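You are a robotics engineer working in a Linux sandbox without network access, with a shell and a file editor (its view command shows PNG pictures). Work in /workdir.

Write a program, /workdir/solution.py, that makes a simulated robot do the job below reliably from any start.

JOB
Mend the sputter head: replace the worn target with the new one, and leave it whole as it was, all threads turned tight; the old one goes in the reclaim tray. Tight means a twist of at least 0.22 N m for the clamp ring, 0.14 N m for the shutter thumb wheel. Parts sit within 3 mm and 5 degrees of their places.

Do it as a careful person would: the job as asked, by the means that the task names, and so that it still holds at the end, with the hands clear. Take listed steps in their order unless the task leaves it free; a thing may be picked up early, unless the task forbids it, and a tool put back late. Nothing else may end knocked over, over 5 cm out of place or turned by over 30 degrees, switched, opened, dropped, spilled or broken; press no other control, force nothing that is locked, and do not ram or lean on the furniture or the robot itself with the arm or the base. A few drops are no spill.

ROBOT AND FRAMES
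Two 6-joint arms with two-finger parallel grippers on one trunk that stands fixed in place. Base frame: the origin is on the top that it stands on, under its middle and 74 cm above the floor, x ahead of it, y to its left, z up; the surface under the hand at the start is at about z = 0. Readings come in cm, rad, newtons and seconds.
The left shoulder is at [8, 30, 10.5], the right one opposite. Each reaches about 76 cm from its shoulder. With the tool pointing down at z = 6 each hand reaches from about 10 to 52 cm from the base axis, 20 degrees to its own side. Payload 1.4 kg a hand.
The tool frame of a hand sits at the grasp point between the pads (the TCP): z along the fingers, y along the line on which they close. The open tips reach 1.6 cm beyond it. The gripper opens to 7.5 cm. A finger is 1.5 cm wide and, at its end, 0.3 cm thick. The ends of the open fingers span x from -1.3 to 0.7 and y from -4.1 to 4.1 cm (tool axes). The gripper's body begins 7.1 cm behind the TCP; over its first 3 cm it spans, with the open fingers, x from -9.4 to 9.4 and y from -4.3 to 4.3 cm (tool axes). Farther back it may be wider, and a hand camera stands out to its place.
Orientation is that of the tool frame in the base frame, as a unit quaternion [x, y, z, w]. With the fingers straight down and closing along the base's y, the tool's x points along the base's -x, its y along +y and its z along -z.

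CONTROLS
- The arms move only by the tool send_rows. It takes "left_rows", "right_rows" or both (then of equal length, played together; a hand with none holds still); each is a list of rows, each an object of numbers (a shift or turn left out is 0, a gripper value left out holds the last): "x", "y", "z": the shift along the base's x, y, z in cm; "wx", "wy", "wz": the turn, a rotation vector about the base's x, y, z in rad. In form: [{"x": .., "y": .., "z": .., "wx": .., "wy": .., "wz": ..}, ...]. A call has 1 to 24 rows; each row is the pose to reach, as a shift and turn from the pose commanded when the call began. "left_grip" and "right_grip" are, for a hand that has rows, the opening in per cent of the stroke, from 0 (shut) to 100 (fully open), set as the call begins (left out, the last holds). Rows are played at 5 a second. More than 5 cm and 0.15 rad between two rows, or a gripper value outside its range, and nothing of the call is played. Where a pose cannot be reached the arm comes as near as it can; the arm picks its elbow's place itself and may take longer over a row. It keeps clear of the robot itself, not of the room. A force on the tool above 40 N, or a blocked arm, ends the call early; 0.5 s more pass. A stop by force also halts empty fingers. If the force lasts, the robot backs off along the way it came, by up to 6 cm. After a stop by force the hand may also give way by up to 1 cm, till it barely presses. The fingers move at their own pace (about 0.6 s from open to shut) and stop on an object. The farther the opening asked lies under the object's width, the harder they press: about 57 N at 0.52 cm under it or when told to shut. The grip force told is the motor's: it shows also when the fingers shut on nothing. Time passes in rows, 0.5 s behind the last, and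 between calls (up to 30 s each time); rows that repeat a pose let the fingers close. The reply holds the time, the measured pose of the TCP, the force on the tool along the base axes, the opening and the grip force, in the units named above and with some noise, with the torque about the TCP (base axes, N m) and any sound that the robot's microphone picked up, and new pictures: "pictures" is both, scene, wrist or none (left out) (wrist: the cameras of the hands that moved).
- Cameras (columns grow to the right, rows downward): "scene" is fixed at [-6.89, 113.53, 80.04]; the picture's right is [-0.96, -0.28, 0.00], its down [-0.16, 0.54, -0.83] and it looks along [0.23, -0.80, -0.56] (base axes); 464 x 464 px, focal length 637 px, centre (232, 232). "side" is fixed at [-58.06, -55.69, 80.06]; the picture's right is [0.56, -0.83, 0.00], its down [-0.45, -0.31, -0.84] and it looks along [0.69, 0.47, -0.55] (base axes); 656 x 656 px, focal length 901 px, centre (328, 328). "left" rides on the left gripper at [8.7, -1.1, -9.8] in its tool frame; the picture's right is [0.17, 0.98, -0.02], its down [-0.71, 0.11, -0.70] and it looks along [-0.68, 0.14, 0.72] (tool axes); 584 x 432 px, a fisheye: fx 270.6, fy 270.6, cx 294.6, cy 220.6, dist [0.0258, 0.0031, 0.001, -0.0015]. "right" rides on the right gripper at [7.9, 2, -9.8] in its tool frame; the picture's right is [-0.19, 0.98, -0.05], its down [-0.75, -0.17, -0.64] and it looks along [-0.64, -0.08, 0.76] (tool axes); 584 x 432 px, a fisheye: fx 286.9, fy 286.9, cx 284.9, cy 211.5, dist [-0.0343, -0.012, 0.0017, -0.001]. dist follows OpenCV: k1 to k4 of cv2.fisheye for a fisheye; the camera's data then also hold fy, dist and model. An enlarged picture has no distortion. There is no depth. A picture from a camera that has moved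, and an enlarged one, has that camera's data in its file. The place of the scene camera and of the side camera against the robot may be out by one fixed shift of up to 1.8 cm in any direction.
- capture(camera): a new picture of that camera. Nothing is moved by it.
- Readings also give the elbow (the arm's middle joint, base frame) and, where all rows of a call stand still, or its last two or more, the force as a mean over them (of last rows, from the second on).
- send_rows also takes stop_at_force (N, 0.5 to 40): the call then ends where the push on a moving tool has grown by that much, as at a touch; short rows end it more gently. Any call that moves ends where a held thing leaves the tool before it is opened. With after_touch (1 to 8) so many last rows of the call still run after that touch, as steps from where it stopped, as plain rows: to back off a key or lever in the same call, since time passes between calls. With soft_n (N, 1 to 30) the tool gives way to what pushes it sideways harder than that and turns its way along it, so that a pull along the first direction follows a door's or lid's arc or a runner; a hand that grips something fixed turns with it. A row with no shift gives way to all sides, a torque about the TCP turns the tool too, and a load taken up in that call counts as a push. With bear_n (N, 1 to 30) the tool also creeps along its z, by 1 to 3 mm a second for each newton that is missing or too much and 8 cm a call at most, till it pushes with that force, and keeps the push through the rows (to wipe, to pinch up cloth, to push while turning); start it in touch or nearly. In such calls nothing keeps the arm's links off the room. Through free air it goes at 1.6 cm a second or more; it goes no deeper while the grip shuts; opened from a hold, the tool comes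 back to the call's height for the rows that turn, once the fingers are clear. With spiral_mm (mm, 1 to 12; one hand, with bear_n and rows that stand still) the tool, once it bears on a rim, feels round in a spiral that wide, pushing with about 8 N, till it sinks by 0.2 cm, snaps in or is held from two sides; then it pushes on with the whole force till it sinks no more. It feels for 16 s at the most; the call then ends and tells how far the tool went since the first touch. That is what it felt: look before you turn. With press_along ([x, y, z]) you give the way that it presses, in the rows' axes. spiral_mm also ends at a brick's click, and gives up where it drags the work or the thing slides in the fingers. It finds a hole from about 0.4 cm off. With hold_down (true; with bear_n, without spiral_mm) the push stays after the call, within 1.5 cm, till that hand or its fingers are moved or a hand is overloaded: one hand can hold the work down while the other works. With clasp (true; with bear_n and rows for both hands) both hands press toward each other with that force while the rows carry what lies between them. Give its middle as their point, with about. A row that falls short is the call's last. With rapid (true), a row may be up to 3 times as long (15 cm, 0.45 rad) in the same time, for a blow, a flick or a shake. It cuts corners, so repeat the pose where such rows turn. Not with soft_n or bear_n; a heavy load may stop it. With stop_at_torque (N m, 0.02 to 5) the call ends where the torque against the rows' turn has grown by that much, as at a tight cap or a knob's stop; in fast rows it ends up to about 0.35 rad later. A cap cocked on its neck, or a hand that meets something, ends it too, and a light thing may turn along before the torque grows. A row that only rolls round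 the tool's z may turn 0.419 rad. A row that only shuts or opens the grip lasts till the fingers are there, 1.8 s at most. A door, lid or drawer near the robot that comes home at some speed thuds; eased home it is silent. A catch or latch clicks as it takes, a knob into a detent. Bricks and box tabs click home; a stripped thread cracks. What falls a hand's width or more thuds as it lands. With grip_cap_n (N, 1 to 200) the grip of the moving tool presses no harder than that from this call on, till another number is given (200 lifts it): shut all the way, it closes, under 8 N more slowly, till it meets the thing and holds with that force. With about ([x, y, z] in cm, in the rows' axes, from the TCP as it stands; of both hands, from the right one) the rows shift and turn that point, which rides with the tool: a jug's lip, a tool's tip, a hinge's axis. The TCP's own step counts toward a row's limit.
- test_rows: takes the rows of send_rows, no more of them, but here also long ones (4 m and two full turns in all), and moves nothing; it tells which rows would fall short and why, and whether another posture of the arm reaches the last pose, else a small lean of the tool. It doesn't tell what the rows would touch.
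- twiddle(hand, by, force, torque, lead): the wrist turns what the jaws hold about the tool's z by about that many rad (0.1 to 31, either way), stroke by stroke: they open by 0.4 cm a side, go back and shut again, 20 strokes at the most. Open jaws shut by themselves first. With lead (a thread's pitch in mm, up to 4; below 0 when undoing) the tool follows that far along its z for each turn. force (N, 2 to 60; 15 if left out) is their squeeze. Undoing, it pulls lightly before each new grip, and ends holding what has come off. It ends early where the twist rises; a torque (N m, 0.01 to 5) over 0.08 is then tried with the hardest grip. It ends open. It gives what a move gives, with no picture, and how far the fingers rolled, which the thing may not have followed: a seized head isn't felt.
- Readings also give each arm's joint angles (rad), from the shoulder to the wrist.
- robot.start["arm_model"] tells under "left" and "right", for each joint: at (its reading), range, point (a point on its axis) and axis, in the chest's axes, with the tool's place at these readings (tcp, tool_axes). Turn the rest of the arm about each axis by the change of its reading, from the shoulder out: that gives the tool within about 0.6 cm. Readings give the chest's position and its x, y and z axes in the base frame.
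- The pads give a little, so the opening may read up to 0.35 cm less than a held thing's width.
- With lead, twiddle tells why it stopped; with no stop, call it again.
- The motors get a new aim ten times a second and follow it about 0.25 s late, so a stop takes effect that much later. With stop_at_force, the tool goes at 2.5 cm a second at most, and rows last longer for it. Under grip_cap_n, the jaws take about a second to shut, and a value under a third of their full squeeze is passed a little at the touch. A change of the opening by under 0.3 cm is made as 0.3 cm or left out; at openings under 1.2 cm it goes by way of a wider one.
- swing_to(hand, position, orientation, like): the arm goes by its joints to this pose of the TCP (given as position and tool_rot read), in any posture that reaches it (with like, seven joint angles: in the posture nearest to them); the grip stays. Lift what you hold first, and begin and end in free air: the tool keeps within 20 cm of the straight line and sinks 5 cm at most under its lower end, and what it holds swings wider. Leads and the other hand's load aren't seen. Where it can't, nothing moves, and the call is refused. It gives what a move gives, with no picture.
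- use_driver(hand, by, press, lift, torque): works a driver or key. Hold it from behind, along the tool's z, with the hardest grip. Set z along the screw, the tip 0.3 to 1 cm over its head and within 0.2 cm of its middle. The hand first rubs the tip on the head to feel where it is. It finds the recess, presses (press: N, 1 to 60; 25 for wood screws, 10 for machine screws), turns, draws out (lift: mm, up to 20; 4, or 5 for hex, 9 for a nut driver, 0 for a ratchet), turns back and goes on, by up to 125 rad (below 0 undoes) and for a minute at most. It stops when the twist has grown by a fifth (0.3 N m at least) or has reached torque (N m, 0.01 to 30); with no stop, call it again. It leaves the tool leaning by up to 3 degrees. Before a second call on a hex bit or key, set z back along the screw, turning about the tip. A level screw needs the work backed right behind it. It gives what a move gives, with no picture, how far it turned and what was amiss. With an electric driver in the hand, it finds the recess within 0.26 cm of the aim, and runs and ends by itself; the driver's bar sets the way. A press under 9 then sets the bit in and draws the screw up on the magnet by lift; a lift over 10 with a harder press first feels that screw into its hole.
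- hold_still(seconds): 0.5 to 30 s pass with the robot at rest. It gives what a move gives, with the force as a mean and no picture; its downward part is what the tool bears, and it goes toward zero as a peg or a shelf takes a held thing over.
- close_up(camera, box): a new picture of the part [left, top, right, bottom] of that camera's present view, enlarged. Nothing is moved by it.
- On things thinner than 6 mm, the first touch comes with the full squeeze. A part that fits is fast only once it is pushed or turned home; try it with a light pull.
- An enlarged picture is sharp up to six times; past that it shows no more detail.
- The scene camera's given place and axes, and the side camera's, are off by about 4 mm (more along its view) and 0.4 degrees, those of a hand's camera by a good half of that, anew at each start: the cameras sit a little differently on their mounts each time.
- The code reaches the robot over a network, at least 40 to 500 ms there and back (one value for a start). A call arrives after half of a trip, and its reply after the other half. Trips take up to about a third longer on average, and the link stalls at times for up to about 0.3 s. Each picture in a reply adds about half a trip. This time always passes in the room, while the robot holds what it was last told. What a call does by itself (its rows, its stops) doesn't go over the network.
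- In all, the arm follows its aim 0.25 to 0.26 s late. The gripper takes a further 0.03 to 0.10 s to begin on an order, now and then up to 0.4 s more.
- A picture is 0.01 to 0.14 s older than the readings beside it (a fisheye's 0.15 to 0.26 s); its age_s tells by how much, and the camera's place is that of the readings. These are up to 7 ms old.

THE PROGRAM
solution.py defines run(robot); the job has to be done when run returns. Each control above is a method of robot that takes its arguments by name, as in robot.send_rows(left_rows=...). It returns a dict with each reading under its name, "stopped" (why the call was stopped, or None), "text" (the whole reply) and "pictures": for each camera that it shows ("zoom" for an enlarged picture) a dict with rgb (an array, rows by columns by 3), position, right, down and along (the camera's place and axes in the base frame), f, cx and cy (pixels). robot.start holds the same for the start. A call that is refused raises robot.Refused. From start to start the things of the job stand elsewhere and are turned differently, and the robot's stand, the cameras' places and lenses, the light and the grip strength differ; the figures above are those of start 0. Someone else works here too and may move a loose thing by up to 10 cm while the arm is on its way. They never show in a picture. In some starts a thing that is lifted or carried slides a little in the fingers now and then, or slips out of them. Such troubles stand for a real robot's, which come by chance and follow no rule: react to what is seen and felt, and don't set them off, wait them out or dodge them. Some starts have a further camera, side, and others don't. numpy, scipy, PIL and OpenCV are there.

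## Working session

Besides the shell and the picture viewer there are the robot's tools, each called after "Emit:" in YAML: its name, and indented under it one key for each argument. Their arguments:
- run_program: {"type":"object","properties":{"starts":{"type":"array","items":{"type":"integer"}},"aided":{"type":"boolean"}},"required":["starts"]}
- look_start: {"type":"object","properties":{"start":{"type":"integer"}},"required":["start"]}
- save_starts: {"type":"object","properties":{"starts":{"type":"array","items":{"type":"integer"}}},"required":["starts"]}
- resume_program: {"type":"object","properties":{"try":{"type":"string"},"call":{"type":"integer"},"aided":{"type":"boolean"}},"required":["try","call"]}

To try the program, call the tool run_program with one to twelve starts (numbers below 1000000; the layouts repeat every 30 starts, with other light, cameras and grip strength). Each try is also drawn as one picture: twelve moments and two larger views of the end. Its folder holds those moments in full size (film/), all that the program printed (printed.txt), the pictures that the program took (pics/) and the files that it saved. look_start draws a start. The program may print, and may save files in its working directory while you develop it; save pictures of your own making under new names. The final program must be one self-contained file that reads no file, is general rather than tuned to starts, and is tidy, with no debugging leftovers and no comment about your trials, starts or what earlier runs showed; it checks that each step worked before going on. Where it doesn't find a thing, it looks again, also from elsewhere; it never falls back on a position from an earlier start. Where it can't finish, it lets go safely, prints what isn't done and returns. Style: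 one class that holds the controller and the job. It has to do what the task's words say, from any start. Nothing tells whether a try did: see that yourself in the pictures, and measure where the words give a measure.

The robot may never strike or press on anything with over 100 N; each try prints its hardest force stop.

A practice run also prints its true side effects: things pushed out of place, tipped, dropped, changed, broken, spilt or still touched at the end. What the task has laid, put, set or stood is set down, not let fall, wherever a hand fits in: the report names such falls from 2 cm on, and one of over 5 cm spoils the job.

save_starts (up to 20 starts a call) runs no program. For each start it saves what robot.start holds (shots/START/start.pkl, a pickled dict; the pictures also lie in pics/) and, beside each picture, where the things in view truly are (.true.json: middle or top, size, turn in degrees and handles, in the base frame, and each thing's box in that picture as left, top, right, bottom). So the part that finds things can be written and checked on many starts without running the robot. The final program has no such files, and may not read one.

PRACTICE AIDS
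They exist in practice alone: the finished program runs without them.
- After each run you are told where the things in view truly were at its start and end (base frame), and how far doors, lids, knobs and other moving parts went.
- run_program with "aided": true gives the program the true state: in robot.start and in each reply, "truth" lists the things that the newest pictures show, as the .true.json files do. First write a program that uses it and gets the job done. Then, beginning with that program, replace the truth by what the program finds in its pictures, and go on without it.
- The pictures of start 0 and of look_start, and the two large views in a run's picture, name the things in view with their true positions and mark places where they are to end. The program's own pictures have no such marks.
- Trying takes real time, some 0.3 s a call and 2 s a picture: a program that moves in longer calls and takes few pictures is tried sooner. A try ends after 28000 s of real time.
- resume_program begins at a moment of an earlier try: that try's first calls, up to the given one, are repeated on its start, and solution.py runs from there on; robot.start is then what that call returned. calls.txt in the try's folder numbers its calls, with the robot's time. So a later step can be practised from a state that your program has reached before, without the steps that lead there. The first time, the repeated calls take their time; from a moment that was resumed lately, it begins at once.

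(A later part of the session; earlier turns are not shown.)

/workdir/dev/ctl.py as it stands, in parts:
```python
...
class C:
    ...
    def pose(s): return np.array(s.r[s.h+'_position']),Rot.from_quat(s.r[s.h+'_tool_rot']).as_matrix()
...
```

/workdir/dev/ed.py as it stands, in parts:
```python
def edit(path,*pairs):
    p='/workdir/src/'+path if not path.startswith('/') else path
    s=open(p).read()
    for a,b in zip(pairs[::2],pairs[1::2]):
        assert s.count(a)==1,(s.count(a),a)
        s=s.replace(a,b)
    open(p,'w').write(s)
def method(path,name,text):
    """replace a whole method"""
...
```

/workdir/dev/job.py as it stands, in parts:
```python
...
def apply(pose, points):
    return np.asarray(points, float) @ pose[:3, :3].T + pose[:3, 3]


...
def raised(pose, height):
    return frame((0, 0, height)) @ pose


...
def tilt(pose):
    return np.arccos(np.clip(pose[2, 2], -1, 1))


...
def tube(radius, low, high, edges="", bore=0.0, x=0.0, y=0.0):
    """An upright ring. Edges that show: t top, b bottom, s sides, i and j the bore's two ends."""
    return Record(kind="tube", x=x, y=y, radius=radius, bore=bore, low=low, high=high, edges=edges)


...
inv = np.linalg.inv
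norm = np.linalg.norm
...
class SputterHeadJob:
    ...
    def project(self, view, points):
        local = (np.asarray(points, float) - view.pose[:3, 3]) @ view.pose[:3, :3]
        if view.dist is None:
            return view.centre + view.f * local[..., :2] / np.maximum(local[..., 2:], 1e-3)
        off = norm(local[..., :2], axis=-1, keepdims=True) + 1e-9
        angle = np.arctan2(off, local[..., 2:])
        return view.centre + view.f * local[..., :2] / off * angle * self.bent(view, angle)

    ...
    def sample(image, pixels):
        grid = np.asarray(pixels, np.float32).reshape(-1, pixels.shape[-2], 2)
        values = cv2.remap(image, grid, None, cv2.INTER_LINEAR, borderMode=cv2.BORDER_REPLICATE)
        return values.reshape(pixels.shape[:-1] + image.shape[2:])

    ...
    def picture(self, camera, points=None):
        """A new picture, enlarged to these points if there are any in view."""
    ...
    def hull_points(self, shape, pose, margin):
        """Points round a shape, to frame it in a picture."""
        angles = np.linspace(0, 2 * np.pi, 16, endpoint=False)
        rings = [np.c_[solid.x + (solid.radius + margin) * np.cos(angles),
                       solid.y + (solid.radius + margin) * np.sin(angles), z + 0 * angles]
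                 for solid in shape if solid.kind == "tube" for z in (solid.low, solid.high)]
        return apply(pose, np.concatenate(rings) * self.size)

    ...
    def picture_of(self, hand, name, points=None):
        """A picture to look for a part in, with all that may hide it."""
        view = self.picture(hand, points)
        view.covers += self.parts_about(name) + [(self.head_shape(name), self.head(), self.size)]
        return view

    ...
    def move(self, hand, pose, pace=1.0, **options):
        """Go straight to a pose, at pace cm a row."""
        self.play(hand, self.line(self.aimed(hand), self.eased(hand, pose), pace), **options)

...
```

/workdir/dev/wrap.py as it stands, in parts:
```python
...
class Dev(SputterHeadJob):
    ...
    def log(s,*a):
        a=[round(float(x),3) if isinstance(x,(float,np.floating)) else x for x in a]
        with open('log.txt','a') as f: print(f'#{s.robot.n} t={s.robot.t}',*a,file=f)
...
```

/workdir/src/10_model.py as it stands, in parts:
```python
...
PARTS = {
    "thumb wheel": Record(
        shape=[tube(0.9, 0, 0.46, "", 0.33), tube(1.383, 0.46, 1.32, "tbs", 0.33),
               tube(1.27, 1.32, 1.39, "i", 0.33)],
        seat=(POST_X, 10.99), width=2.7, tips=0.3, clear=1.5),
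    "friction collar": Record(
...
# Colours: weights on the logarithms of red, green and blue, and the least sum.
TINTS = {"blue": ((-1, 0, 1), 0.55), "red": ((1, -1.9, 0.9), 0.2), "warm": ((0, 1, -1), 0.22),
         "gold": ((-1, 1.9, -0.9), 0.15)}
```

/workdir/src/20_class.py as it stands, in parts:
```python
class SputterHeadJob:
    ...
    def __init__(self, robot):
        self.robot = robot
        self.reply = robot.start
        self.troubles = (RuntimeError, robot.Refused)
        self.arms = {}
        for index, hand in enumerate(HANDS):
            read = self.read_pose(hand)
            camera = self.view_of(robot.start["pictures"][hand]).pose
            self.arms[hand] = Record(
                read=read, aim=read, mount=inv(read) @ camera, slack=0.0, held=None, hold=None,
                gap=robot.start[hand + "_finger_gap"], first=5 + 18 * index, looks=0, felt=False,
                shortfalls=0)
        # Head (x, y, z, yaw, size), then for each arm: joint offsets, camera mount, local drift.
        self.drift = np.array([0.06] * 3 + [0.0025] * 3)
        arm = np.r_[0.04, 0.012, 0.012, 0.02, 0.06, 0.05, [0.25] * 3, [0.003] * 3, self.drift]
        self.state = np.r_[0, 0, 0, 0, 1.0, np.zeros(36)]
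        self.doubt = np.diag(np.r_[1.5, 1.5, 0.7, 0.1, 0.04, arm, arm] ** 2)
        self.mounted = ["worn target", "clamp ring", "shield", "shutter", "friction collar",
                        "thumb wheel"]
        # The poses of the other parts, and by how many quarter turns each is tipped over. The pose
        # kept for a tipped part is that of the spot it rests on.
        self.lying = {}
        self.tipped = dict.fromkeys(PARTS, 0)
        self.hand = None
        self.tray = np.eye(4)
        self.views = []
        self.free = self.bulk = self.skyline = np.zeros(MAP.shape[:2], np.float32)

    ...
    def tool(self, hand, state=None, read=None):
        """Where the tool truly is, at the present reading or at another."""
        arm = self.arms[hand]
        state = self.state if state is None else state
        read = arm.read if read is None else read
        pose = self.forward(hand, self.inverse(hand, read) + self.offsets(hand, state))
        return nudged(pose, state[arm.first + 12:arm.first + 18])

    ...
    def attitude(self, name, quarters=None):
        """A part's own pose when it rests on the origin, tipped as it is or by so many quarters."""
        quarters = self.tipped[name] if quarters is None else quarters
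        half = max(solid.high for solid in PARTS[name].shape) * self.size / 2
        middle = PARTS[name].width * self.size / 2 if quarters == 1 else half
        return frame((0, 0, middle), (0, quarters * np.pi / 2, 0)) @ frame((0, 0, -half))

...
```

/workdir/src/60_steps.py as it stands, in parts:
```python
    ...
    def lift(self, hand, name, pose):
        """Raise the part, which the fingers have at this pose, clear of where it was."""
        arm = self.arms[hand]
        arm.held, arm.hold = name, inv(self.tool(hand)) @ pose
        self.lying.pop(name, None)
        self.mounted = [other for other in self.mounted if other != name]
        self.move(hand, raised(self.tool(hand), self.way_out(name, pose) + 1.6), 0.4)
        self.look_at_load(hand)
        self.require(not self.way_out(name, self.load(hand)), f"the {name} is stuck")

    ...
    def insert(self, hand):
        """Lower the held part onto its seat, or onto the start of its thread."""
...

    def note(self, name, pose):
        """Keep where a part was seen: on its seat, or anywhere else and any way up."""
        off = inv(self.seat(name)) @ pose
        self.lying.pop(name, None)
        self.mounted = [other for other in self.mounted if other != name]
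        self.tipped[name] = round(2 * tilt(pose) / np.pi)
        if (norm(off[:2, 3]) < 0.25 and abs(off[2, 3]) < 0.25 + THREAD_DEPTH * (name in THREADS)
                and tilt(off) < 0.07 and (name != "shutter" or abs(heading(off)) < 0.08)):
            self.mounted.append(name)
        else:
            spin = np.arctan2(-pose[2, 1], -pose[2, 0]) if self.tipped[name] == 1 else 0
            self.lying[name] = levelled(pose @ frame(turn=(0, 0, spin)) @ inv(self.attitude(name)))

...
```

```bash
cd /workdir && cat src/70_find.py src/80_job.py; cat dev/topple.py dev/wrap.py dev/ed.py dev/dry.sh dev/build.sh dev/sol_dev.py
```

```text
    # ---------------------------------------------------------------- the table

    def from_above(self, view, image, height):
        """An image of this view laid out on the map, as if all it shows were at this height."""
        pixels = self.project(view, MAP + (0, 0, self.state[2] + height))
        return self.sample(np.float32(image), pixels) * self.inside(view, pixels)

    @staticmethod
    def bare(view):
        """Where a view shows the bare table, which is plain and bluer than the grey things."""
        light = np.log(cv2.GaussianBlur(view.image, (0, 0), 1) + 10)
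        bright = light.max(2) > 4.5
        plain = cv2.morphologyEx(light, cv2.MORPH_GRADIENT, np.ones((3, 3))).max(2) < 0.06
        blue = cv2.GaussianBlur(light[..., 2] - light[..., 0], (0, 0), 2)
        grey = np.median(blue[~bright & (light.max(2) > 3.6)])
        least = np.clip(np.percentile(blue[bright & plain], 90) - 0.07, grey - 0.03, grey + 0.04)
        bluish = (blue > np.where(view.image[..., 2] > 250, 0.01, least)) & (blue < least + 0.3)
        return cv2.medianBlur(np.uint8(bright & plain & bluish), 3)

    def chart(self):
        """Map how far round each place the table is bare, and where wide things stand."""
        unknown, rooms = np.ones(MAP.shape[:2], bool), []
        for view in self.views:
            view.pose = self.camera(view.hand, read=view.read)
            eye = view.pose[:3, 3]
            error = (0.005 if self.arms[view.hand].looks else 0.03) * norm(MAP - eye, axis=2) ** 2
            bare = self.from_above(view, self.bare(view), 0) > 0.8
            room = depth_in(bare) - error / eye[2]
            bare &= widened(room > 2.4, 6) > 0
            unknown &= ~bare
            rooms.append(room * bare)
        self.free = np.float32(np.max(rooms, 0))
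        self.chart_bulk(unknown)

    def chart_bulk(self, unknown):
        """Take what is wide and unknown to rise away from the head, as the leaflet does."""
        known = [(self.state, 9), (self.tray[:3, 3], 7), *[(base, 13) for base in SHOULDER.values()]]
        for place, radius in known:
            unknown = unknown & (norm(MAP[..., :2] - place[:2], axis=2) > radius)
        wide = unknown & (widened(depth_in(unknown) > 8, 11) > 0)
        away = norm(MAP - self.state[:3], axis=2)
        self.bulk = depth_in(widened(wide, 2))
        self.skyline = np.float32(np.minimum(1.8 * (away + 1 - away[wide].min(initial=50)), 28))

    @staticmethod
    def tint(view, colour):
        weights, least = TINTS[colour]
        return np.clip((np.log(view.image + 10) @ weights - least) / 0.15, 0, 1)

    def spots(self, views, colour, height, radius):
        """Where the views show a patch of this colour and size over the table, likeliest first."""
        votes = np.zeros(MAP.shape[:2])
        for view in views:
            patch = self.from_above(view, self.tint(view, colour), height)
            match = smeared(patch, 0.6 * radius) - 3.5 * smeared(patch, 3 * radius)
            table = smeared(self.from_above(view, self.bare(view), height), 2 * radius)
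            votes += smeared(widened(match.clip(0) * (table - 0.1).clip(0, 0.3), 1.3), 1)
        found = []
        while len(found) < 4 and votes.max() > 0.005:
            found.append(MAP.reshape(-1, 3)[votes.argmax()])
            votes[norm(MAP - found[-1], axis=2) < 2 * radius + 3] = 0
        return [spot + (0, 0, self.state[2]) for spot in found]

    # ---------------------------------------------------------------- finding things

    def places_round(self, place, *heights):
        """A fine grid round a place, at these heights above the table."""
        grid = np.mgrid[-13:13:0.25, -13:13:0.25, :1].reshape(3, -1).T
        return np.concatenate([grid + (*place[:2], self.state[2] + z) for z in heights])

    def likeness(self, view, shape, rings, places, lie):
        """How much each place looks like these rings of a shape that lies there in this way."""
        above = apply(inv(lie), (0, 0, 1e3)) / self.size
        points, ways = self.outline(rings, above)
        some = np.flatnonzero(~self.hidden(shape, points, above, -0.012))
        some = some[::len(some) // 90 + 1]
        world = places[:, None] + apply(lie, points[some] * self.size)
        pixels = self.project(view, world)
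        dx, dy = np.moveaxis(self.project(view, world + 0.01 * ways[some] @ lie[:3, :3].T) - pixels, 2, 0)
        wanted = np.dstack([dy * dy - dx * dx, -2 * dx * dy]) / (dx * dx + dy * dy + 1e-12)[..., None]
        merit = (self.sample(self.edge_field(view, 2), pixels) * wanted).sum(2)
        merit *= self.inside(view, pixels)
        # Edges that run across most of the others have to match too.
        across = (wanted * wanted.mean(1, keepdims=True)).sum(2) < 0
        return np.minimum(merit.mean(1), 1.5 * (merit * across).sum(1) / (across.sum(1) + 1))

    def scan(self, view, shape, places, slant, attitude=np.eye(4)):
        """The best fit of a shape that lies at one of these places, slanting about so much."""
        main = max((solid for solid in shape if solid.kind == "tube"), key=lambda ring: ring.radius)
        rings = [solid for solid in shape if (solid.x, solid.y) == (main.x, 0)]
        lies = [frame(turn=(0, 0, yaw)) @ attitude @ frame((-main.x * self.size, 0, 0))
                for yaw in (np.arange(10) * np.pi / 10 if attitude[0, 2] > 0.5 else [0])]
        merit = np.array([self.likeness(view, shape, rings, places, lie) for lie in lies])
        merit *= self.in_sight(view, [], np.eye(4), 1, places + (0, 0, main.high))
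        fits = []
        while len(fits) < (8 if rings == shape else 36) and all(fit.credit < SURE for fit in fits):
            way, index = np.unravel_index(merit.argmax(), merit.shape)
            place = places[index]
            merit[:, norm((places - place)[:, :2], axis=1) < 1.5] = -1
            for yaw in [0] if rings == shape else np.linspace(0, 2 * np.pi, 12, endpoint=False):
                guess = frame(place, (0, 0, yaw)) @ lies[way]
                spread = np.diag([0.4, 0.4, 0, slant, slant, 0.17])
                spread[:3, 2] = 0.035 * (view.pose[:3, 3] - place)
                spread[:3, 5] = np.cross((0, 0, 0.17), guess[:3, 3] - place)
                fits.append(self.fit(view, shape, guess, spread @ spread.T))
        return best_fit(fits)

    def nearer_hand(self, place):
        return min(HANDS, key=lambda hand: norm(place[:2] - SHOULDER[hand][:2]))

    def look_from(self, hand, place, roll, back):
        """Bring the hand above all things, its camera turned by roll and so far back from a place."""
        out = complex(*place[:2] - SHOULDER[hand][:2])
        out -= back * np.exp(1j * (np.angle(out) + roll))
        height = self.state[2] + POST_TOP * self.size + 3.5 + back / 2
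        for distance in np.arange(np.clip(abs(out), 18, 40), 17, -2):
            pose = self.high_pose(hand, np.angle(out), distance, roll, height)
            if self.inroad(apply(pose, self.hand_points(hand, OPEN))) < 0.5:
                break
        self.travel(hand, pose, None if self.arms[hand].held else OPEN)

    def look_round(self, hand):
        """Take pictures of the table round the arm's base, and leave the hand at rest."""
        side = np.sign(SHOULDER[hand][1])
        for pose in (self.high_pose(hand, 0, 19, -1.2 * side), self.high_pose(hand, 0, 19, 1.2 * side),
                     self.rest_pose(hand)):
            self.travel(hand, pose, OPEN)
            self.views.append(self.picture(hand))

    def sightings(self, colour, height, radius):
        """Where the pictures so far and new ones of the fixed cameras show such a patch."""
        cameras = self.robot.start["pictures"]
        views = [self.view_of(picture) for picture in cameras.values()] + self.views
        views += [self.picture(camera) for camera in cameras if camera not in HANDS]
        return self.spots(views, colour, height, radius)

    def find_head(self, hand, place):
        """Look for the head round a place, from one side after another. Tells if it is there."""
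        for roll, back in LOOKOUTS:
            self.look_from(self.switch_to(hand), place, roll, back + 3)
            fit = self.scan(self.picture(hand), self.head_shape(),
                            self.places_round(place, -1.6, 0, 1.6), 0.04)
            if fit.credit > SURE:
                self.state[[0, 1, 3]] = *fit.pose[:2, 3], heading(fit.pose)
                self.doubt[[0, 1, 3], [0, 1, 3]] += 2, 2, 0.01
                if self.look_at_head(hand):
                    return True
        return False

    def face_fits(self, view, name, pose):
        """Whether the end that this pose turns to the camera has its colour: gold for a top."""
        if name != "new target":
            return True
        on_top = apply(inv(pose), view.pose[:3, 3])[2] > 0
        level = on_top * PARTS[name].shape[-1].high
        pixels = self.project(view, self.hull_points([tube(1, level, level)], pose, 0))
        return (self.sample(np.float32(self.tint(view, "gold")), pixels).mean() > 0.45) == on_top

    def look_closer(self, hand, name, pose):
        """Fits of a part about at this pose, and end for end, in an enlarged picture."""
        shape = PARTS[name].shape
        view = self.picture_of(hand, name, self.hull_points(shape, pose, 1.0))
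        guesses = [pose] if name == "shutter" else [pose, pose @ self.attitude(name, 2)]
        fits = [self.fit(view, shape, guess, [0.3, 0.3, 0.5, 0.1, 0.1, 0.08]) for guess in guesses]
        for fit in fits:
            fit.credit -= 0.04 * (tilt(fit.pose) > 2.4) + 0.15 * (not self.face_fits(view, name, fit.pose))
        return fits

    def find_part(self, hand, place, name):
        """Look for a part on its seat and, any way up, round a place. Tells if it is there."""
        shape, fits, places = PARTS[name].shape, [], self.places_round(place, 0.5)
        places = places[(self.on_map(self.bulk, places) < 6) | (norm(places - place, axis=1) < 4)]
        beside_base = norm(place[:2] - SHOULDER[hand][:2]) < 22

        def candidates():
            for roll, _ in LOOKOUTS[::-1] if beside_base else LOOKOUTS:
                self.look_from(self.use(hand), place, roll, 6)
                view = self.picture_of(hand, name)
                upright = [self.scan(view, shape, places, 0.12)]
                seated = self.fit(view, shape, self.seat(name), [0.15, 0.15, 0.6, 0.07, 0.07, 0.15])
                if (seated.pose - self.seat(name))[2, 3] > -0.35 and norm(place[:2] - self.state[:2]) < 12:
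                    upright.append(seated)
                yield best_fit(upright)
                for quarters in () if name == "shutter" else (1, 2):
                    yield self.scan(view, shape, places, 0.08, self.attitude(name, quarters))

        for candidate in candidates():
            if candidate.credit > 0.3:
                fits += [fit for fit in self.look_closer(hand, name, candidate.pose) if fit.credit > LIKELY]
            if any(fit.credit > SURE for fit in fits):
                break
        if fits:
            self.note(name, best_fit(fits).pose)
        return bool(fits)

    def find_tray(self, hand, place):
        """Look for the tray round a place. Tells if it is there."""
        for roll, back in LOOKOUTS:
            self.look_from(self.switch_to(hand), place, roll, back)
            view = self.picture(hand)
            red = binary_fill_holes(self.from_above(view, self.tint(view, "red"), 1.7) > 0.5)
            depth = depth_in(red) * (norm(MAP - place, axis=2) < 16)
            if depth.max() > 2.5:
                body = red & (widened(depth > max(2.4, depth.max() - 1), depth.max() + 1.5) > 0)
                place = MAP[body].mean(0) + (0, 0, self.state[2] + TRAY_FLOOR)
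                if depth.max() > 4.1:
                    self.tray = frame(place)
                    return True
        return False

    def search(self, find, places, *more):
        """Look for a thing at likely places, then all over the table. Tells if it was found."""
        elsewhere = [self.high_pose(hand, bearing, 28, height=0)[:3, 3]
                     for hand in HANDS for bearing in (-1, 0, 1)]
        elsewhere.sort(key=lambda place: norm(place - places[0]) if places else 0)
        return any(find(self.nearer_hand(place), place, *more) for place in places + elsewhere)

    def survey(self):
        """Find the head, the tray, the new target and the free parts of the table."""
        for hand in HANDS:
            self.move(hand, raised(self.tool(hand), 6), 2)
            self.look_round(hand)
        self.chart()
        self.require(self.search(self.find_head, self.sightings("blue", 8.8, 2.6)),
                     "the head can't be found")
        self.use(self.nearer_hand(self.state))
        self.require(self.search(self.find_tray, self.sightings("red", 1.5, 5.5)),
                     "the reclaim tray can't be found")
        self.chart()
        self.require(self.search(self.find_part, self.sightings("warm", 1.7, 1.6), "new target"),
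                     "the new target can't be found")

    # ---------------------------------------------------------------- the job

    def take_off(self, name):
        """Take a part off the head and stand it on the table."""
        self.stand_up(name)
        place = self.place_of(name)
        if norm(place[:2, 3] - self.state[:2]) < 10 * self.size:
            screwed = name in THREADS and name in self.mounted
            hand = self.unscrew(name) if screwed else self.pick(name, place)
            self.set_down(hand, self.plan_parking(hand))

    def in_tray(self, name):
        off = (self.place_of(name) - self.tray)[:3, 3]
        return norm(off[:2]) < 4.5 and off[2] < 1.2

    def watch_tray(self, hand):
        self.require(self.find_tray(hand, self.tray[:3, 3]), "the reclaim tray isn't where it was")

    def discard(self, name):
        """Lay a part in the reclaim tray."""
        if not self.in_tray(name):
            hand = self.pick(name, self.tray)
            self.watch_tray(hand)
            self.set_down(hand, self.plan_turn(hand, self.tray, 3))
            self.inspect(hand, name)
        self.watch_tray(self.hand)
        self.require(self.in_tray(name), f"the {name} isn't in the tray")

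    def put_on(self, name):
        """Put a part in its place on the head."""
        self.stand_up(name)
        if name not in self.mounted:
            hand = self.pick(name, self.seat(name))
            self.insert(hand)
            if name == "shield":
                self.strain(hand, -1, "snap")
                self.move(hand, self.tool(hand))
            self.let_go(hand)
            self.check_seat(hand, name)
        if name in THREADS:
            self.tighten(name)

    def free_hand(self, name):
        """After a setback: put down what is still held, and get clear."""
        hand, arm = self.hand, self.arms[self.hand]
        arm.gap = self.robot.hold_still(seconds=1.5)[hand + "_finger_gap"]
        if arm.shortfalls > 1:
            stretch = norm(arm.read[:2, 3] - SHOULDER[hand][:2])
            self.move(hand, raised(self.outward(hand, self.tool(hand), 2 * np.sign(30 - stretch)), 2))
        if not arm.held:
            self.withdraw(hand, name)
        elif arm.gap < EMPTY:
            self.let_go(hand)
        elif self.way_out(arm.held, self.load(hand)):
            self.lower(hand)
            self.let_go(hand)
        else:
            self.set_down(hand, self.plan_parking(hand))

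    def recover(self, name):
        """After a setback: see where the head and the part are now."""
        self.free_hand(name)
        self.look_from(self.hand, self.state, *LOOKOUTS[0])
        self.renew_aim(self.hand)
        self.require(self.look_at_head(self.hand) or self.search(self.find_head, [self.head()[:3, 3]]),
                     "the head can't be found")
        place = self.place_of(name)[:3, 3]
        self.require(self.find_part(self.hand, place, name) or self.search(self.find_part, [place], name),
                     f"the {name} can't be found")

    def persist(self, step, name):
        """Do a step, beginning it anew after each setback."""
        for attempt in range(ATTEMPTS):
            try:
                if attempt:
                    self.recover(name)
                return step(name)
            except self.troubles as trouble:
                print(f"Setback: {trouble}.")
        raise RuntimeError(f"no luck with the {name}")

    def steps(self):
        covers = ["thumb wheel", "friction collar", "shutter", "shield", "clamp ring"]
        return ([(self.take_off, name) for name in covers] + [(self.discard, "worn target")]
                + [(self.put_on, name) for name in ["new target"] + covers[::-1]])

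    def repair(self):
        """Do the whole job; else leave all safe and tell what is left to do."""
        steps = self.steps()
        try:
            self.survey()
            while steps:
                self.persist(*steps[0])
                steps.pop(0)
            print("The new target is in, the head is whole and tight, the old target is in the tray.")
        except self.troubles as trouble:
            left = [f"{step.__name__.replace('_', ' ')} the {name}" for step, name in steps]
            print(f"Stopped: {trouble}. Not done: {', '.join(left)}.")
        try:
            if self.hand and steps:
                self.free_hand(steps[0][1])
            self.switch_to(None)
        except self.troubles as trouble:
            print(f"The {self.hand} hand can't get clear: {trouble}.")


def run(robot):
    SputterHeadJob(robot).repair()

from wrap import *
class Done(Exception): pass
class T(Dev):
    fake=False
    def attitude(s,name,quarters=None):
        a=super().attitude(name,quarters)
        return a@super().attitude(name,2) if s.fake==name and quarters is None else a
    def find_part(s,hand,place,name):
        if s.fake: s.fake=False;Dev.find_part(s,hand,place,name);raise Done
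        return Dev.find_part(s,hand,place,name)
    def lower(s,hand):
        n=s.robot.n;super().lower(hand);s.log('lower',s.robot.n-n,s.load(hand)[:3,3],s.true(s.arms[hand].held),s.inverse(hand,s.tool(hand)))
        s.robot.close_up(camera='scene',box=s.box_round(s.lens('scene'),apply(s.tool(hand),s.hand_points(hand,9))))
    def topple(s,name):
        s.log('TOPPLE',name);s.note(name,s.lying[name]@s.attitude(name)@s.attitude(name,2));s.fake=name
        try: s.stand_up(name)
        except Done: pass
        s.fake=False;print(name,'toppled',s.tipped[name],s.true(name),s.robot.n)
def test(robot,ck,plan):
    j=T(robot,ck)
    for name,n in plan:
        try:
            for _ in range(n): j.topple(name)
            j.checkpoint('toppled '+name);j.stand_up(name);print(name,'righted',j.tipped[name],j.true(name),j.robot.n)
        except RuntimeError as e:
            print(name,'FAIL',e,j.robot.n);j.fake=False;j.checkpoint('fail');j.free_hand(name)
        except Exception: print(traceback.format_exc()[-1200:]);return
    return j
"""Development wrapper: logging, overlays, checkpoints."""
import sys,pickle,os,time,traceback
import numpy as np,cv2
from job import *
np.set_printoptions(precision=2,suppress=True,linewidth=220)
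def overlay(j,view,shape,pose,size,z=1):
    im=cv2.resize(np.clip(view.image[...,::-1],0,255).astype(np.uint8),None,fx=z,fy=z,interpolation=cv2.INTER_CUBIC)
    P,D=j.edges(view,shape,pose,size)
    if len(P):
        uv,n,_=j.across(view,pose,P,D);d,w=j.nearest_edges(view,uv,n,1.2)
        for p,a in zip(uv,w): cv2.circle(im,tuple(np.round(((p+0.5)*z-0.5)*16).astype(int)),14,(0,255,0) if a>0.3 else (0,0,255),-1,cv2.LINE_AA,4)
    return im
class Proxy:
    def __init__(s,robot): s.r=robot;s.start=robot.start;s.Refused=robot.Refused;s.n=0;s.truth={};s.t=0;s.f=open('calls.log','w');s.take(robot.start)
    def take(s,r):
        s.now={t['name']:t for t in r.get('truth',[])};s.truth.update(s.now)
    def __getattr__(s,name):
        def f(**kw):
            r=getattr(s.r,name)(**kw);s.n+=1;s.take(r);s.t=r.get('t',s.t)
            h=next((h for h in HANDS if h+'_rows' in kw),None)
            o={k:(len(v) if k.endswith('rows') else (round(v,2) if isinstance(v,float) else v)) for k,v in kw.items()}
            line=f"#{s.n} t={s.t} {name} {o}"
            if h:
                extra=[l for l in r['text'].split('\n') if not l.startswith(('left_','right_','chest','t:','left joints allow','right joints allow'))]
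                line+=f" p={r[h+'_position']} F={r[h+'_wrist_force']} T={r[h+'_ft_torque']} gap={r[h+'_finger_gap']}/{r[h+'_grasp_force']} q6={r[h+'_joint angles'][6]} {extra or ''}"
            s.f.write(line+'\n');s.f.flush()
            return r
        return f
class Dev(SputterHeadJob):
    def __init__(s,robot,resume=None):
        p=Proxy(robot)
        if resume:
            d=pickle.load(open('/workdir/runs/'+resume,'rb'));p.start=d.pop('_start');p.n=d.pop('_n');s.tipped=dict.fromkeys(PARTS,0);s.__dict__.update(d);s.robot=p;s.troubles=(RuntimeError,robot.Refused)
            for v in s.views: v.image=np.float32(cv2.imdecode(v.image,1))
        else: super().__init__(p)
        os.makedirs('fits',exist_ok=True)
    def log(s,*a):
        a=[round(float(x),3) if isinstance(x,(float,np.floating)) else x for x in a]
        with open('log.txt','a') as f: print(f'#{s.robot.n} t={s.robot.t}',*a,file=f)
    def checkpoint(s,tag=''):
        d={k:v for k,v in s.__dict__.items() if k not in ('robot','troubles')};d['views']=[Record(**{**vars(v),'fields':{},'image':cv2.imencode('.jpg',np.uint8(v.image+.5),[1,97])[1]}) for v in s.views];d['_start']=s.robot.start;d['_n']=s.robot.n
        pickle.dump(d,open(f'ck{s.robot.n}.pkl','wb'));s.log('CHECKPOINT',tag)
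    def fit(s,view,shape,guess,doubt,size=None):
        f=super().fit(view,shape,guess,doubt,size);size=size or s.size
        if getattr(s,'quiet',0): return f
        name=next((n for n,p in PARTS.items() if p.shape is shape),'head' if len(shape)>6 else 'other').split()[-1]
        d=between(guess,f.pose);s.log('  fit',name,f.score,*([f.credit] if f.credit<f.score else []),*([f'tilt {np.degrees(tilt(f.pose)):.0f}'] if tilt(f.pose)>.5 else []),'d',d[:3],np.degrees(d[3:]).round(1))
        base=f'fits/{s.robot.n:04d}_{name}'
        if os.path.exists(base+'.jpg'):
            if f.score<s.best_score: return f
        s.best_score=f.score
        cv2.imwrite(base+'.jpg',overlay(s,view,shape,f.pose,size))
        v={**vars(view),'fields':{},'image':cv2.imencode('.jpg',np.clip(view.image[...,::-1]+.5,0,255).astype(np.uint8),[1,97,cv2.IMWRITE_JPEG_SAMPLING_FACTOR,cv2.IMWRITE_JPEG_SAMPLING_FACTOR_444])[1]}
        pickle.dump(dict(view=v,name=name,mounted=list(s.mounted),guess=guess,doubt=doubt,size=size,pose=f.pose,score=f.score,truth=s.robot.now,head=s.head(),tools={h:s.tool(h) for h in HANDS},gaps={h:s.arms[h].gap for h in HANDS}),open(base+'.pkl','wb'))
        return f
    def settle(s,hand,pose,within=0.05,tries=5):
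        n=s.robot.n;super().settle(hand,pose,within,tries);e=between(pose,s.tool(hand));a=s.arms[hand]
        s.log('  settle',s.robot.n-n,e[:3],np.degrees(e[3:]).round(1),*(['load-seat',(s.load(hand)-s.seat(a.held))[:3,3],s.true(a.held)] if a.held else []))
    def wiggle(s,hand,pose):
        super().wiggle(hand,pose);a=s.arms[hand];s.log('  WIGGLE',(s.load(hand)-s.seat(a.held))[:3,3],s.true(a.held))
    def true(s,key):
        key={'shutter':'shutter$'}.get(key,key)
        t=next((t for n,t in s.robot.now.items() if key in n+'$'),None)
        return t and (t['centre'],t.get('yaw'),t.get('tilt'),t.get('foot_top_z'))
    def cheat(s):
        f=s.robot.truth['head flange'];s.state[:5]=f['centre'][:2]+[f['foot_top_z'][0],np.radians(f['yaw']),(f['size'][0]+f['size'][2])/27.5]
def _traced(name):
    def f(s,*a,**k):
        r=getattr(SputterHeadJob,name)(s,*a,**k)
        s.log(name,*[x for x in a if isinstance(x,str)],'->',r if isinstance(r,(bool,np.bool_,str,Record)) else (round(float(r[1]),2) if isinstance(r,tuple) else ''),*[s.true(x) for x in a if isinstance(x,str) and x in PARTS])
        return r
    setattr(Dev,name,f)
for _n in ('pick','insert','set_down','feel_top','use','plan_grip','plan_strokes','unscrew','tighten','find_head','find_part','find_tray'):
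    if hasattr(SputterHeadJob,_n): _traced(_n)
def load_fit(path):
    d=pickle.load(open(path,'rb'));v=Record(**d['view']);v.image=cv2.imdecode(v.image,1)[...,::-1].astype(np.float32).copy();d['view']=v;return Record(**d)
def drive(j,first=0,last=99,survey=True):
    try:
        if survey: j.survey();j.log('state',j.state[:5],j.true('flange'),'tray',j.tray[:3,3],'new',j.lying['new target'][:3,3],np.degrees(tilt(j.lying['new target'])))
        for i,(step,name) in list(enumerate(j.steps()))[first:last]:
            j.checkpoint(f'step {i} {step.__name__} {name} flange {j.true("flange")}')
            j.persist(step,name)
        j.travel(j.hand,j.rest_pose(j.hand));print('DONE',j.robot.t)
    except RuntimeError as e: print('FAILED',e,j.robot.n);j.log('FAILED',e)
    except Exception: print(traceback.format_exc()[-1200:])
def _recover(s,name):
    s.log('RECOVER',name,getattr(s,'last_trouble',''));s.checkpoint('recover '+name);print('at',s.robot.n);SputterHeadJob.recover(s,name)
def _require(s,c,t):
    if not c: s.last_trouble=t;raise RuntimeError(t)
def _twist(s,hand,name):
    n=s.robot.n;a=s.true(name);r=SputterHeadJob.twist(s,hand,name);s.log('twist',name,r,s.robot.n-n,'steps',a,s.true(name),s.true('flange'),s.true('shutter'));return r
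def _swing(s,hand,name,poses):
    s.log('  stroke',name,s.reply['stopped'] and 'STOP',s.reply[hand+'_ft_torque'],s.true(name),s.true('flange'));SputterHeadJob.swing_back(s,hand,name,poses)
def _seat(s,hand,name):
    r=SputterHeadJob.check_seat(s,hand,name);s.log('check_seat',name,r,s.true(name),s.true('flange'));return r
Dev.recover=_recover;Dev.require=_require;Dev.twist=_twist;Dev.swing_back=_swing;Dev.check_seat=_seat
def _strain(s,hand,way,sound):
    n=s.robot.n;r=SputterHeadJob.strain(s,hand,way,sound);s.log('strain',sound,r,s.robot.n-n,'steps',s.true('shield'),s.true('flange'));return r
Dev.strain=_strain

def _chart(s):
    SputterHeadJob.chart(s)
    im=np.dstack([s.skyline.clip(0)*9*(s.bulk>0),np.clip(s.free,0,8)*25+50*(s.free>0),s.bulk.clip(0,8)*30]).astype(np.uint8)
    for n,t in s.robot.truth.items():
        if 'size' in t and 'centre' in t:
            P=apply(frame(t['centre'],(0,0,np.radians(t['yaw']))),np.array([[1,1,0],[1,-1,0],[-1,-1,0],[-1,1,0]])*t['size']/2)
            cv2.polylines(im,[np.round((P-MAP[0,0])/MAP_CELL)[:,1::-1].astype(np.int32)],True,(255,255,255))
    cv2.imwrite('map.png',im[::-1,::-1])
Dev.chart=_chart
def _scan(s,view,shape,around,slant,*a):
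    s.quiet=True;f=SputterHeadJob.scan(s,view,shape,around,slant,*a);s.quiet=False
    s.log('  scan',f.score,f.credit,f.pose[:3,3],np.degrees(tilt(f.pose)));s.fit(view,shape,f.pose,[.001]*6);return f
Dev.scan=_scan
def edit(path,*pairs):
    p='/workdir/src/'+path if not path.startswith('/') else path
    s=open(p).read()
    for a,b in zip(pairs[::2],pairs[1::2]):
        assert s.count(a)==1,(s.count(a),a)
        s=s.replace(a,b)
    open(p,'w').write(s)
def method(path,name,text):
    """replace a whole method"""
    import re
    p='/workdir/src/'+path;s=open(p).read()
    m=re.search(r'(    @\w+\n)?    def '+name+r'\(.*?(?=\n    def |\n    @|\n    # ---|\Z)',s,re.S)
    s=s[:m.start()]+text.strip('\n')+'\n'+s[m.end():] if text else s[:m.start()]+s[m.end()+1:]
    if not s.endswith('\n\n'): s=s.rstrip('\n')+'\n\n'
    open(p,'w').write(s)
#!/bin/bash
cd /workdir; o=${1:-0}; export OMP_NUM_THREADS=1 OPENBLAS_NUM_THREADS=1
(python3 dev/fake.py $(seq $o $((o+14))) > /tmp/o1 2>&1 & python3 dev/fake.py $(seq $((o+15)) $((o+29))) > /tmp/o2 2>&1; wait); cat /tmp/o1 /tmp/o2 | grep -v '{} $'
#!/bin/bash
cd /workdir && cat src/[0-9]*.py > dev/job.py
import sys; sys.path.insert(0,'/workdir/dev')
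from wrap import *
def run(robot): drive(Dev(robot))
```

```bash
cd /workdir && cat > /tmp/e.py <<'EOF'
import sys; sys.path.insert(0,'/workdir/dev')
from ed import *
edit('10_model.py','''TINTS = {"blue": ((-1, 0, 1), 0.55), "red": ((1, -1.9, 0.9), 0.2), "warm": ((0, 1, -1), 0.22),
         "gold": ((-1, 1.9, -0.9), 0.15)}''','''TINTS = {"blue": ((-1, 0, 1), 0.55), "red": ((1, -1.9, 0.9), 0.2), "warm": ((0, 1, -1), 0.22)}''')
edit('20_class.py','''        self.hand = None
''','''        self.handled = set()
        self.hand = None
''')
edit('60_steps.py','''        self.lying.pop(name, None)
        self.mounted = [other for other in self.mounted if other != name]
        self.move(hand, raised(self.tool(hand), self.way_out''','''        self.forget(name)
        self.handled.add(name)
        self.move(hand, raised(self.tool(hand), self.way_out''',
'''        self.lying.pop(name, None)
        self.mounted = [other for other in self.mounted if other != name]
        self.tipped[name] = round''','''        self.forget(name)
        self.tipped[name] = round''',
'''    def note(self, name, pose):''','''    def forget(self, name):
        self.lying.pop(name, None)
        self.mounted = [other for other in self.mounted if other != name]

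    def note(self, name, pose):''')
method('70_find.py','face_fits','''
    def face_fits(self, view, pose):
        """Whether the new target's end in view has its colour: gold on top, copper like its side."""
        eye, top = apply(inv(pose), view.pose[:3, 3]), PARTS["new target"].shape[-1]
        level = top.high * (eye[2] > 0)
        rim = self.hull_points([tube(top.radius, 0.4, 0.7)], pose, 0)
        face, side = [
            np.median(np.log(self.sample(view.image, self.project(view, points)) + 10) @ TINTS["red"][0])
            for points in (self.hull_points([tube(1, level, level)], pose, 0),
                           rim[np.argsort(norm(rim - view.pose[:3, 3], axis=1))[:10]])]
        return (face < max(0, side - 0.15)) == (eye[2] > 0)

    def may_topple(self, name):
        """Whether to look for a part any way up. The shield and shutter can't be stood up again."""
        return name in self.handled - {"shield", "shutter"}
''')
method('70_find.py','look_closer','''
    def look_closer(self, hand, name, pose):
        """Fits of a part about at this pose, and end for end, in an enlarged picture."""
        shape = PARTS[name].shape
        view = self.picture_of(hand, name, self.hull_points(shape, pose, 1.0))
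        guesses = [pose, pose @ self.attitude(name, 2)] if self.may_topple(name) else [pose]
        fits = [self.fit(view, shape, guess, [0.3, 0.3, 0.5, 0.1, 0.1, 0.08]) for guess in guesses]
        for fit in fits if self.may_topple(name) else []:
            off_colour = name == "new target" and not self.face_fits(view, fit.pose)
            fit.credit -= 0.04 * (tilt(fit.pose) > 2.4) + 0.15 * off_colour
        return fits
''')
edit('70_find.py','for quarters in () if name == "shutter" else (1, 2):','for quarters in (1, 2) if self.may_topple(name) else ():')
EOF
python3 /tmp/e.py && bash dev/build.sh; cat dev/fake.py; cat dev/t_side.py; ls runs | tail -30; ls runs/029*/ | head -30
```

```text
"""Kinematic dry run of the plans."""
import sys,time,collections;sys.path.insert(0,'/workdir/dev')
from data import *
LO=np.array([-2.58,-1.53,-1.2,-3.05,-1.5,-2.059]);HI=np.array([2.58,2.05,1.45,0.0,1.5,2.059])
def corners(t): return apply(frame(t['centre'],(0,0,np.radians(t['yaw']))),np.array([[1,1,0],[1,-1,0],[-1,-1,0],[-1,1,0]])*t['size']/2)
class Fake(SputterHeadJob):
    def setup(s,T,rng):
        s.T=T;f=T['head flange'];s.state[:5]=f['centre'][:2]+[f['foot_top_z'][0],np.radians(f['yaw']),(f['size'][0]+f['size'][2])/27.5]
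        for h in HANDS: a=s.arms[h];s.state[a.first:a.first+6]=rng.normal(size=6)*[0.03,0.01,0.01,0.02,0.05,0.04];a.looks=5;a.felt=True
        L=T['leaflet'];s.leaf=frame(L['centre'][:2]+[s.state[2]],(0,0,np.radians(L['yaw'])))
        free=np.ones(MAP.shape[:2],np.uint8)
        for n,t in T.items():
            if 'size' in t and 'centre' in t: cv2.fillPoly(free,[np.round((corners(t)-MAP[0,0])/MAP_CELL)[:,1::-1].astype(np.int32)],0)
            elif 'corners' in t: cv2.fillConvexPoly(free,cv2.convexHull(np.round((np.array(t['corners'])-MAP[0,0])/MAP_CELL)[:,1::-1].astype(np.int32)),0)
        loc=apply(inv(s.leaf),MAP);free[(loc[...,1]>10)|(loc[...,1]<-48)|(abs(loc[...,0])>62)]=0
        for h in HANDS: free[(abs(MAP[...,0]-6)<5.5)&(abs(MAP[...,1]-SHOULDER[h][1])<12)]=0
        s.free=depth_in(free);u=free==0
        t=T['reclaim tray'];s.tray=frame(t['centre'][:2]+[s.state[2]+.4]);n=T['new target'];b=T['spares board']
        s.chart_bulk(u);d=np.subtract(n['centre'],b['centre'])[:2];d/=norm(d)
        s.lying['new target']=frame(n['centre'],np.radians(n['tilt'])*np.r_[-d[1],d[0],0])@frame((0,0,-.64))
        s.worst=collections.defaultdict(lambda:(99,''));s.what='';s.used=''
    def mark(s,k,v):
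        if v<s.worst[k][0]: s.worst[k]=(round(float(v),2),s.what)
    def play(s,hand,poses,gap=None,**o):
        a=s.arms[hand]
        if gap: a.gap=gap
        for p in poses:
            p=s.eased(hand,p);r=s.reading_for(hand,p);q=s.inverse(hand,r);s.mark('joint',min((q-LO).min(),(HI-q).min()));s.mark('ik',-norm(between(s.tool(hand,read=r),p)))
            P=s.hand_points(hand,a.gap);s.mark('base',s.clearance(apply(r,P),s.base_of(hand)))
            P=np.r_[P,[(-4.4+4.5*np.cos(t),4.5*np.sin(t),z) for t in np.arange(8)*.785 for z in(-12,-17,-24)]]
            if a.held: P=np.r_[P,s.hull_points(PARTS[a.held].shape,a.hold,0)]
            l=apply(inv(s.leaf)@p,P);w,dp,ht=s.T['leaflet']['size']
            s.mark('leaf',np.max([abs(l[:,0])-w/2,l[:,2]-ht,l[:,1]-dp/2,-(l[:,1]+dp/2)*.88+l[:,2]*.47],0).min())
            a.read=a.aim=r
        return True
    def settle(s,hand,pose,within=0,tries=0): s.play(hand,[pose])
    def look_at_head(s,hand): return True
    def look_at_load(s,hand): pass
    def inspect(s,hand,name): return True
    def grasp(s,hand,name,force): s.arms[hand].gap=PARTS[name].width*s.size;s.used+=hand[0]
    def strain(s,*a): pass
    def check_seat(s,hand,name): s.note(name,s.seat(name));return 0
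    def find_tray(s,hand,place): s.look_from(hand,place,0,5);return True
    def plan_grip(s,*a):
        r=super().plan_grip(*a);s.last=r;return r
    def pick(s,name,goal):
        h=super().pick(name,goal);s.mark('merit',s.last[1]);s.mark('lean',-np.arcsin(s.last[0][2,0]));return h
    def turning(s,name):
        hand,plan=s.reach_for_thread(name,'low',0);s.mark('span',plan.high-plan.low);s.grasp(hand,name,1)
        s.play(hand,s.stroke(name,plan.lean,plan.low,plan.high,0,.3));return hand
    def unscrew(s,name): hand=s.turning(name);s.lift(hand,name,s.seat(name));return hand
    def tighten(s,name): s.withdraw(s.turning(name),name)
def dry(i,seed=0,prep=None):
    j,T=shot(i,Fake);j.setup(T,np.random.default_rng(i+100*seed));t=time.time();err=''
    if prep: prep(j)
    try:
        j.what='survey'
        for h in HANDS: j.move(h,raised(j.tool(h),6),2);[j.travel(h,p,OPEN) for p in (j.high_pose(h,0,19,-1.2),j.high_pose(h,0,19,1.2),j.rest_pose(h))]
        for p in (j.state,j.lying['new target'][:3,3]):
            h=j.use(j.nearer_hand(p));j.what='look'
            for r,b in LOOKOUTS: j.look_from(h,p,r,b)
        for step,name in j.steps(): j.what=step.__name__[:3]+'.'+name.split()[0];step(name)
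        j.what='end';j.travel(j.hand,j.rest_pose(j.hand))
    except RuntimeError as e: err=f'FAIL {j.what} {e}'
    lim=dict(joint=0.02,ik=-.05,base=1.2,leaf=2.5,merit=.6,lean=0,span=1.6)
    print(i,j.used,f'{time.time()-t:.0f}s',{k:v for k,v in j.worst.items() if v[0]<lim[k]},err,flush=True);return j
if __name__=='__main__':
    for i in sys.argv[1:]: dry(int(i)%30,int(i)//30)
import sys,glob,time; sys.path.insert(0,'/workdir/dev')
from wrap import *
from ck import ck
j=ck('027_start162/ck211.pkl')
T=np.array([20.8,5.2,2.1])
for p in sorted(glob.glob('runs/02[78]_start162/fits/02[1-9]*_target.pkl')):
    f=load_fit(p)
    if f.view.dist is None or not j.inside(f.view,j.project(f.view,T),12): continue
    t=time.time()
    r=j.scan(f.view,PARTS['worn target'].shape,j.places_round(np.array([20,3,0.]),.5),.08,j.attitude('worn target',1))
    print(p[5:],'%.2f %.2f'%(r.score,r.credit),'off %.1f'%norm(apply(r.pose,(0,0,.6))-T),'%.1fs'%(time.time()-t))
024_start113
024_start96
024_start99
025_start96
026_start120
026_start121
026_start122
026_start123
026_start127
026_start130
026_start141
026_start144
026_start145
026_start146
026_start147
026_start96
027_start143
027_start154
027_start155
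027_start158
027_start159
027_start161
027_start162
027_start166
027_start168
027_start169
027_start170
027_start178
028_start162
029_start159
calls.log
calls.txt
ck276.pkl
ck316.pkl
ck358.pkl
ck391.pkl
ck445.pkl
ck453.pkl
film
film.png
fits
log.txt
map.png
pics
printed.txt
solution.py
```

```bash
cd /workdir && grep -v '^#[0-9]* t=[0-9.]*   \(fit\|settle\)' runs/029*/log.txt | cut -c1-230 | head -90
```

```text
#220 t=0 TOPPLE new target
#220 t=0 plan_grip left new target -> 1.0 ([14.6, 47.4, 0.6], -70.0, 0, [0.0, 1.2])
#220 t=0 plan_grip right new target -> -1.09 ([14.6, 47.4, 0.6], -70.0, 0, [0.0, 1.2])
#220 t=0 use left -> left
#220 t=0 plan_grip left new target -> 1.0 ([14.6, 47.4, 0.6], -70.0, 0, [0.0, 1.2])
#230 t=392.0 pick new target -> left ([14.5, 47.2, 1.8], -70.0, 1, [1.1, 2.4])
#236 t=403.1 lower 4 [34.01 48.04 -0.89] ([33.2, 48.0, 0.8], -50.0, 77, [-0.9, 2.5]) [ 1.02  0.55  0.3  -0.6  -0.66  1.17]
#239 t=405.9 use left -> left
#241 t=410.3   scan 0.38 0.38 [23.25 49.46  1.91] 14.564
#242 t=410.3   scan 0.398 0.398 [22.52 47.89  4.07] 94.209
#243 t=410.3   scan 0.371 0.371 [23.26 49.64  2.76] 177.267
#244 t=410.3 use left -> left
#246 t=421.4   scan 0.554 0.554 [45.33 37.6   1.7 ] 12.562
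#247 t=421.4   scan 0.545 0.545 [45.6  37.66  1.47] 90.985
#248 t=421.4   scan 0.531 0.531 [47.21 38.71  1.07] 178.091
#249 t=421.4 use left -> left
#251 t=431.8   scan 0.627 0.627 [33.36 49.01 -0.26] 10.502
#252 t=431.8   scan 0.689 0.689 [34.02 48.17  0.21] 87.886
#253 t=431.8 find_part left new target -> True ([32.9, 48.2, 0.7], -139.0, 90, [-0.9, 2.3])
#253 t=431.8 TOPPLE new target
#253 t=431.8 plan_grip left new target -> 0.23 ([32.9, 48.2, 0.7], -139.0, 90, [-0.9, 2.3])
#253 t=431.8 plan_grip right new target -> -1.09 ([32.9, 48.2, 0.7], -139.0, 90, [-0.9, 2.3])
#253 t=431.8 use left -> left
#253 t=431.8 plan_grip left new target -> 0.23 ([32.9, 48.2, 0.7], -139.0, 90, [-0.9, 2.3])
#265 t=453.8 pick new target -> left ([32.9, 48.3, 1.9], 38.0, 90, [0.3, 3.6])
#270 t=462.0 lower 4 [34.07 47.86 -0.97] ([33.0, 48.0, 0.1], 127.0, 168, [-0.9, 1.0]) [ 1.    0.54  0.31 -0.63 -0.62  1.19]
#273 t=464.4 use left -> left
#275 t=469.1   scan 0.748 0.748 [34.12 48.57 -1.26] 2.266
#276 t=469.1 find_part left new target -> True ([33.0, 48.1, -0.2], 127.0, 180, [-0.8, 0.4])
#276 t=469.1 CHECKPOINT toppled new target
#276 t=469.1 plan_grip left new target -> 1.0 ([33.0, 48.1, -0.2], 127.0, 180, [-0.8, 0.4])
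#276 t=469.1 plan_grip right new target -> -1.09 ([33.0, 48.1, -0.2], 127.0, 180, [-0.8, 0.4])
#276 t=469.1 use left -> left
#276 t=469.1 plan_grip left new target -> 1.0 ([33.0, 48.1, -0.2], 127.0, 180, [-0.8, 0.4])
#287 t=483.7 pick new target -> left ([32.7, 47.7, 0.7], 128.0, 179, [0.0, 1.3])
#293 t=495.8 lower 4 [34.03 48.13 -0.75] ([33.3, 48.0, 0.8], -137.0, 102, [-1.1, 2.6]) [ 1.02  0.55  0.3  -0.59 -0.66  1.17]
#296 t=498.7 use left -> left
#298 t=503.1   scan 0.37 0.37 [23.22 49.44  1.96] 15.538
#299 t=503.1   scan 0.353 0.353 [23.38 49.35  2.17] 91.182
#300 t=503.1   scan 0.368 0.368 [23.26 49.7   2.71] 177.769
#301 t=503.1 use left -> left
#303 t=514.2   scan 0.461 0.461 [27.69 46.46 -0.94] 19.39
#304 t=514.2   scan 0.675 0.675 [35.58 49.12  0.45] 89.949
#305 t=514.2 find_part left new target -> True ([33.8, 49.0, 0.7], -139.0, 90, [-1.5, 2.9])
#305 t=514.2 plan_grip left new target -> 0.24 ([33.8, 49.0, 0.7], -139.0, 90, [-1.5, 2.9])
#305 t=514.2 plan_grip right new target -> -1.09 ([33.8, 49.0, 0.7], -139.0, 90, [-1.5, 2.9])
#305 t=514.2 use left -> left
#305 t=514.2 plan_grip left new target -> 0.24 ([33.8, 49.0, 0.7], -139.0, 90, [-1.5, 2.9])
#315 t=533.3 pick new target -> left ([33.9, 48.9, 1.9], -138.0, 90, [-0.3, 4.0])
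#316 t=538.0 CHECKPOINT fail
#319 t=542.8 TOPPLE clamp ring
#319 t=542.8 plan_grip left clamp ring -> 1.0 None
#319 t=542.8 plan_grip right clamp ring -> 1.0 None
#329 t=561.7 use right -> right
#329 t=561.7 plan_grip right clamp ring -> 1.0 ([13.1, -5.4, 0.1], 74.0, 0, [-0.8, 1.1])
#339 t=576.8 pick clamp ring -> right ([12.9, -5.8, 1.3], 74.0, 1, [0.3, 2.4])
#343 t=588.6 lower 2 [23.65 -3.67  0.09] ([22.8, -3.2, 1.5], -137.0, 76, [-1.7, 4.8]) [ 1.45  0.5   0.33 -0.53 -0.68  1.1 ]
#346 t=591.7 use right -> right
#348 t=596.4   scan 0.36 0.36 [23.7  -2.87 -0.82] 3.895
#349 t=596.4   scan 0.696 0.675 [23.97 -4.1   1.65] 91.726
#350 t=596.4 find_part right clamp ring -> True ([22.3, -2.8, 1.4], -116.0, 90, [-1.7, 4.5])
#350 t=596.4 TOPPLE clamp ring
#350 t=596.4 plan_grip left clamp ring -> -1.69 ([22.3, -2.8, 1.4], -116.0, 90, [-1.7, 4.5])
#350 t=596.4 plan_grip right clamp ring -> 0.5 ([22.3, -2.8, 1.4], -116.0, 90, [-1.7, 4.5])
#350 t=596.4 use right -> right
#350 t=596.4 plan_grip right clamp ring -> 0.5 ([22.3, -2.8, 1.4], -116.0, 90, [-1.7, 4.5])
#358 t=616.8 CHECKPOINT fail
#361 t=621.9 TOPPLE friction collar
#361 t=621.9 plan_grip left friction collar -> 0.49 None
#361 t=621.9 plan_grip right friction collar -> 0.49 None
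#362 t=626.2 use left -> left
#362 t=626.2 plan_grip left friction collar -> 0.49 None
#373 t=643.4 pick friction collar -> left None
#379 t=657.0 lower 4 [32.06 23.79 -0.78] None [ 0.3   0.38  0.57 -0.65 -0.61  1.08]
#382 t=659.7 use left -> left
#384 t=664.2   scan 0.427 0.427 [18.86 12.32  0.06] 6.725
#385 t=664.2   scan 0.377 0.377 [24.92 12.84  1.08] 90.799
#386 t=664.2   scan 0.419 0.419 [18.76 12.25  0.78] 176.515
#387 t=664.2 use left -> left
#389 t=672.9   scan 0.451 0.451 [45.1  13.35 -0.78] 5.307
#390 t=672.9   scan 0.533 0.533 [32.6  23.6   0.27] 88.746
#391 t=672.9 find_part left friction collar -> True None
#391 t=672.9 CHECKPOINT toppled friction collar
#391 t=672.9 plan_grip left friction collar -> 0.51 None
#391 t=672.9 plan_grip right friction collar -> -1.62 None
#391 t=672.9 use left -> left
#391 t=672.9 plan_grip left friction collar -> 0.51 None
#401 t=688.0 pick friction collar -> left None
#406 t=695.9 lower 4 [32.13 23.82 -0.71] None [ 0.28  0.36  0.59 -0.69 -0.58  1.11]
#409 t=698.3 use left -> left
```

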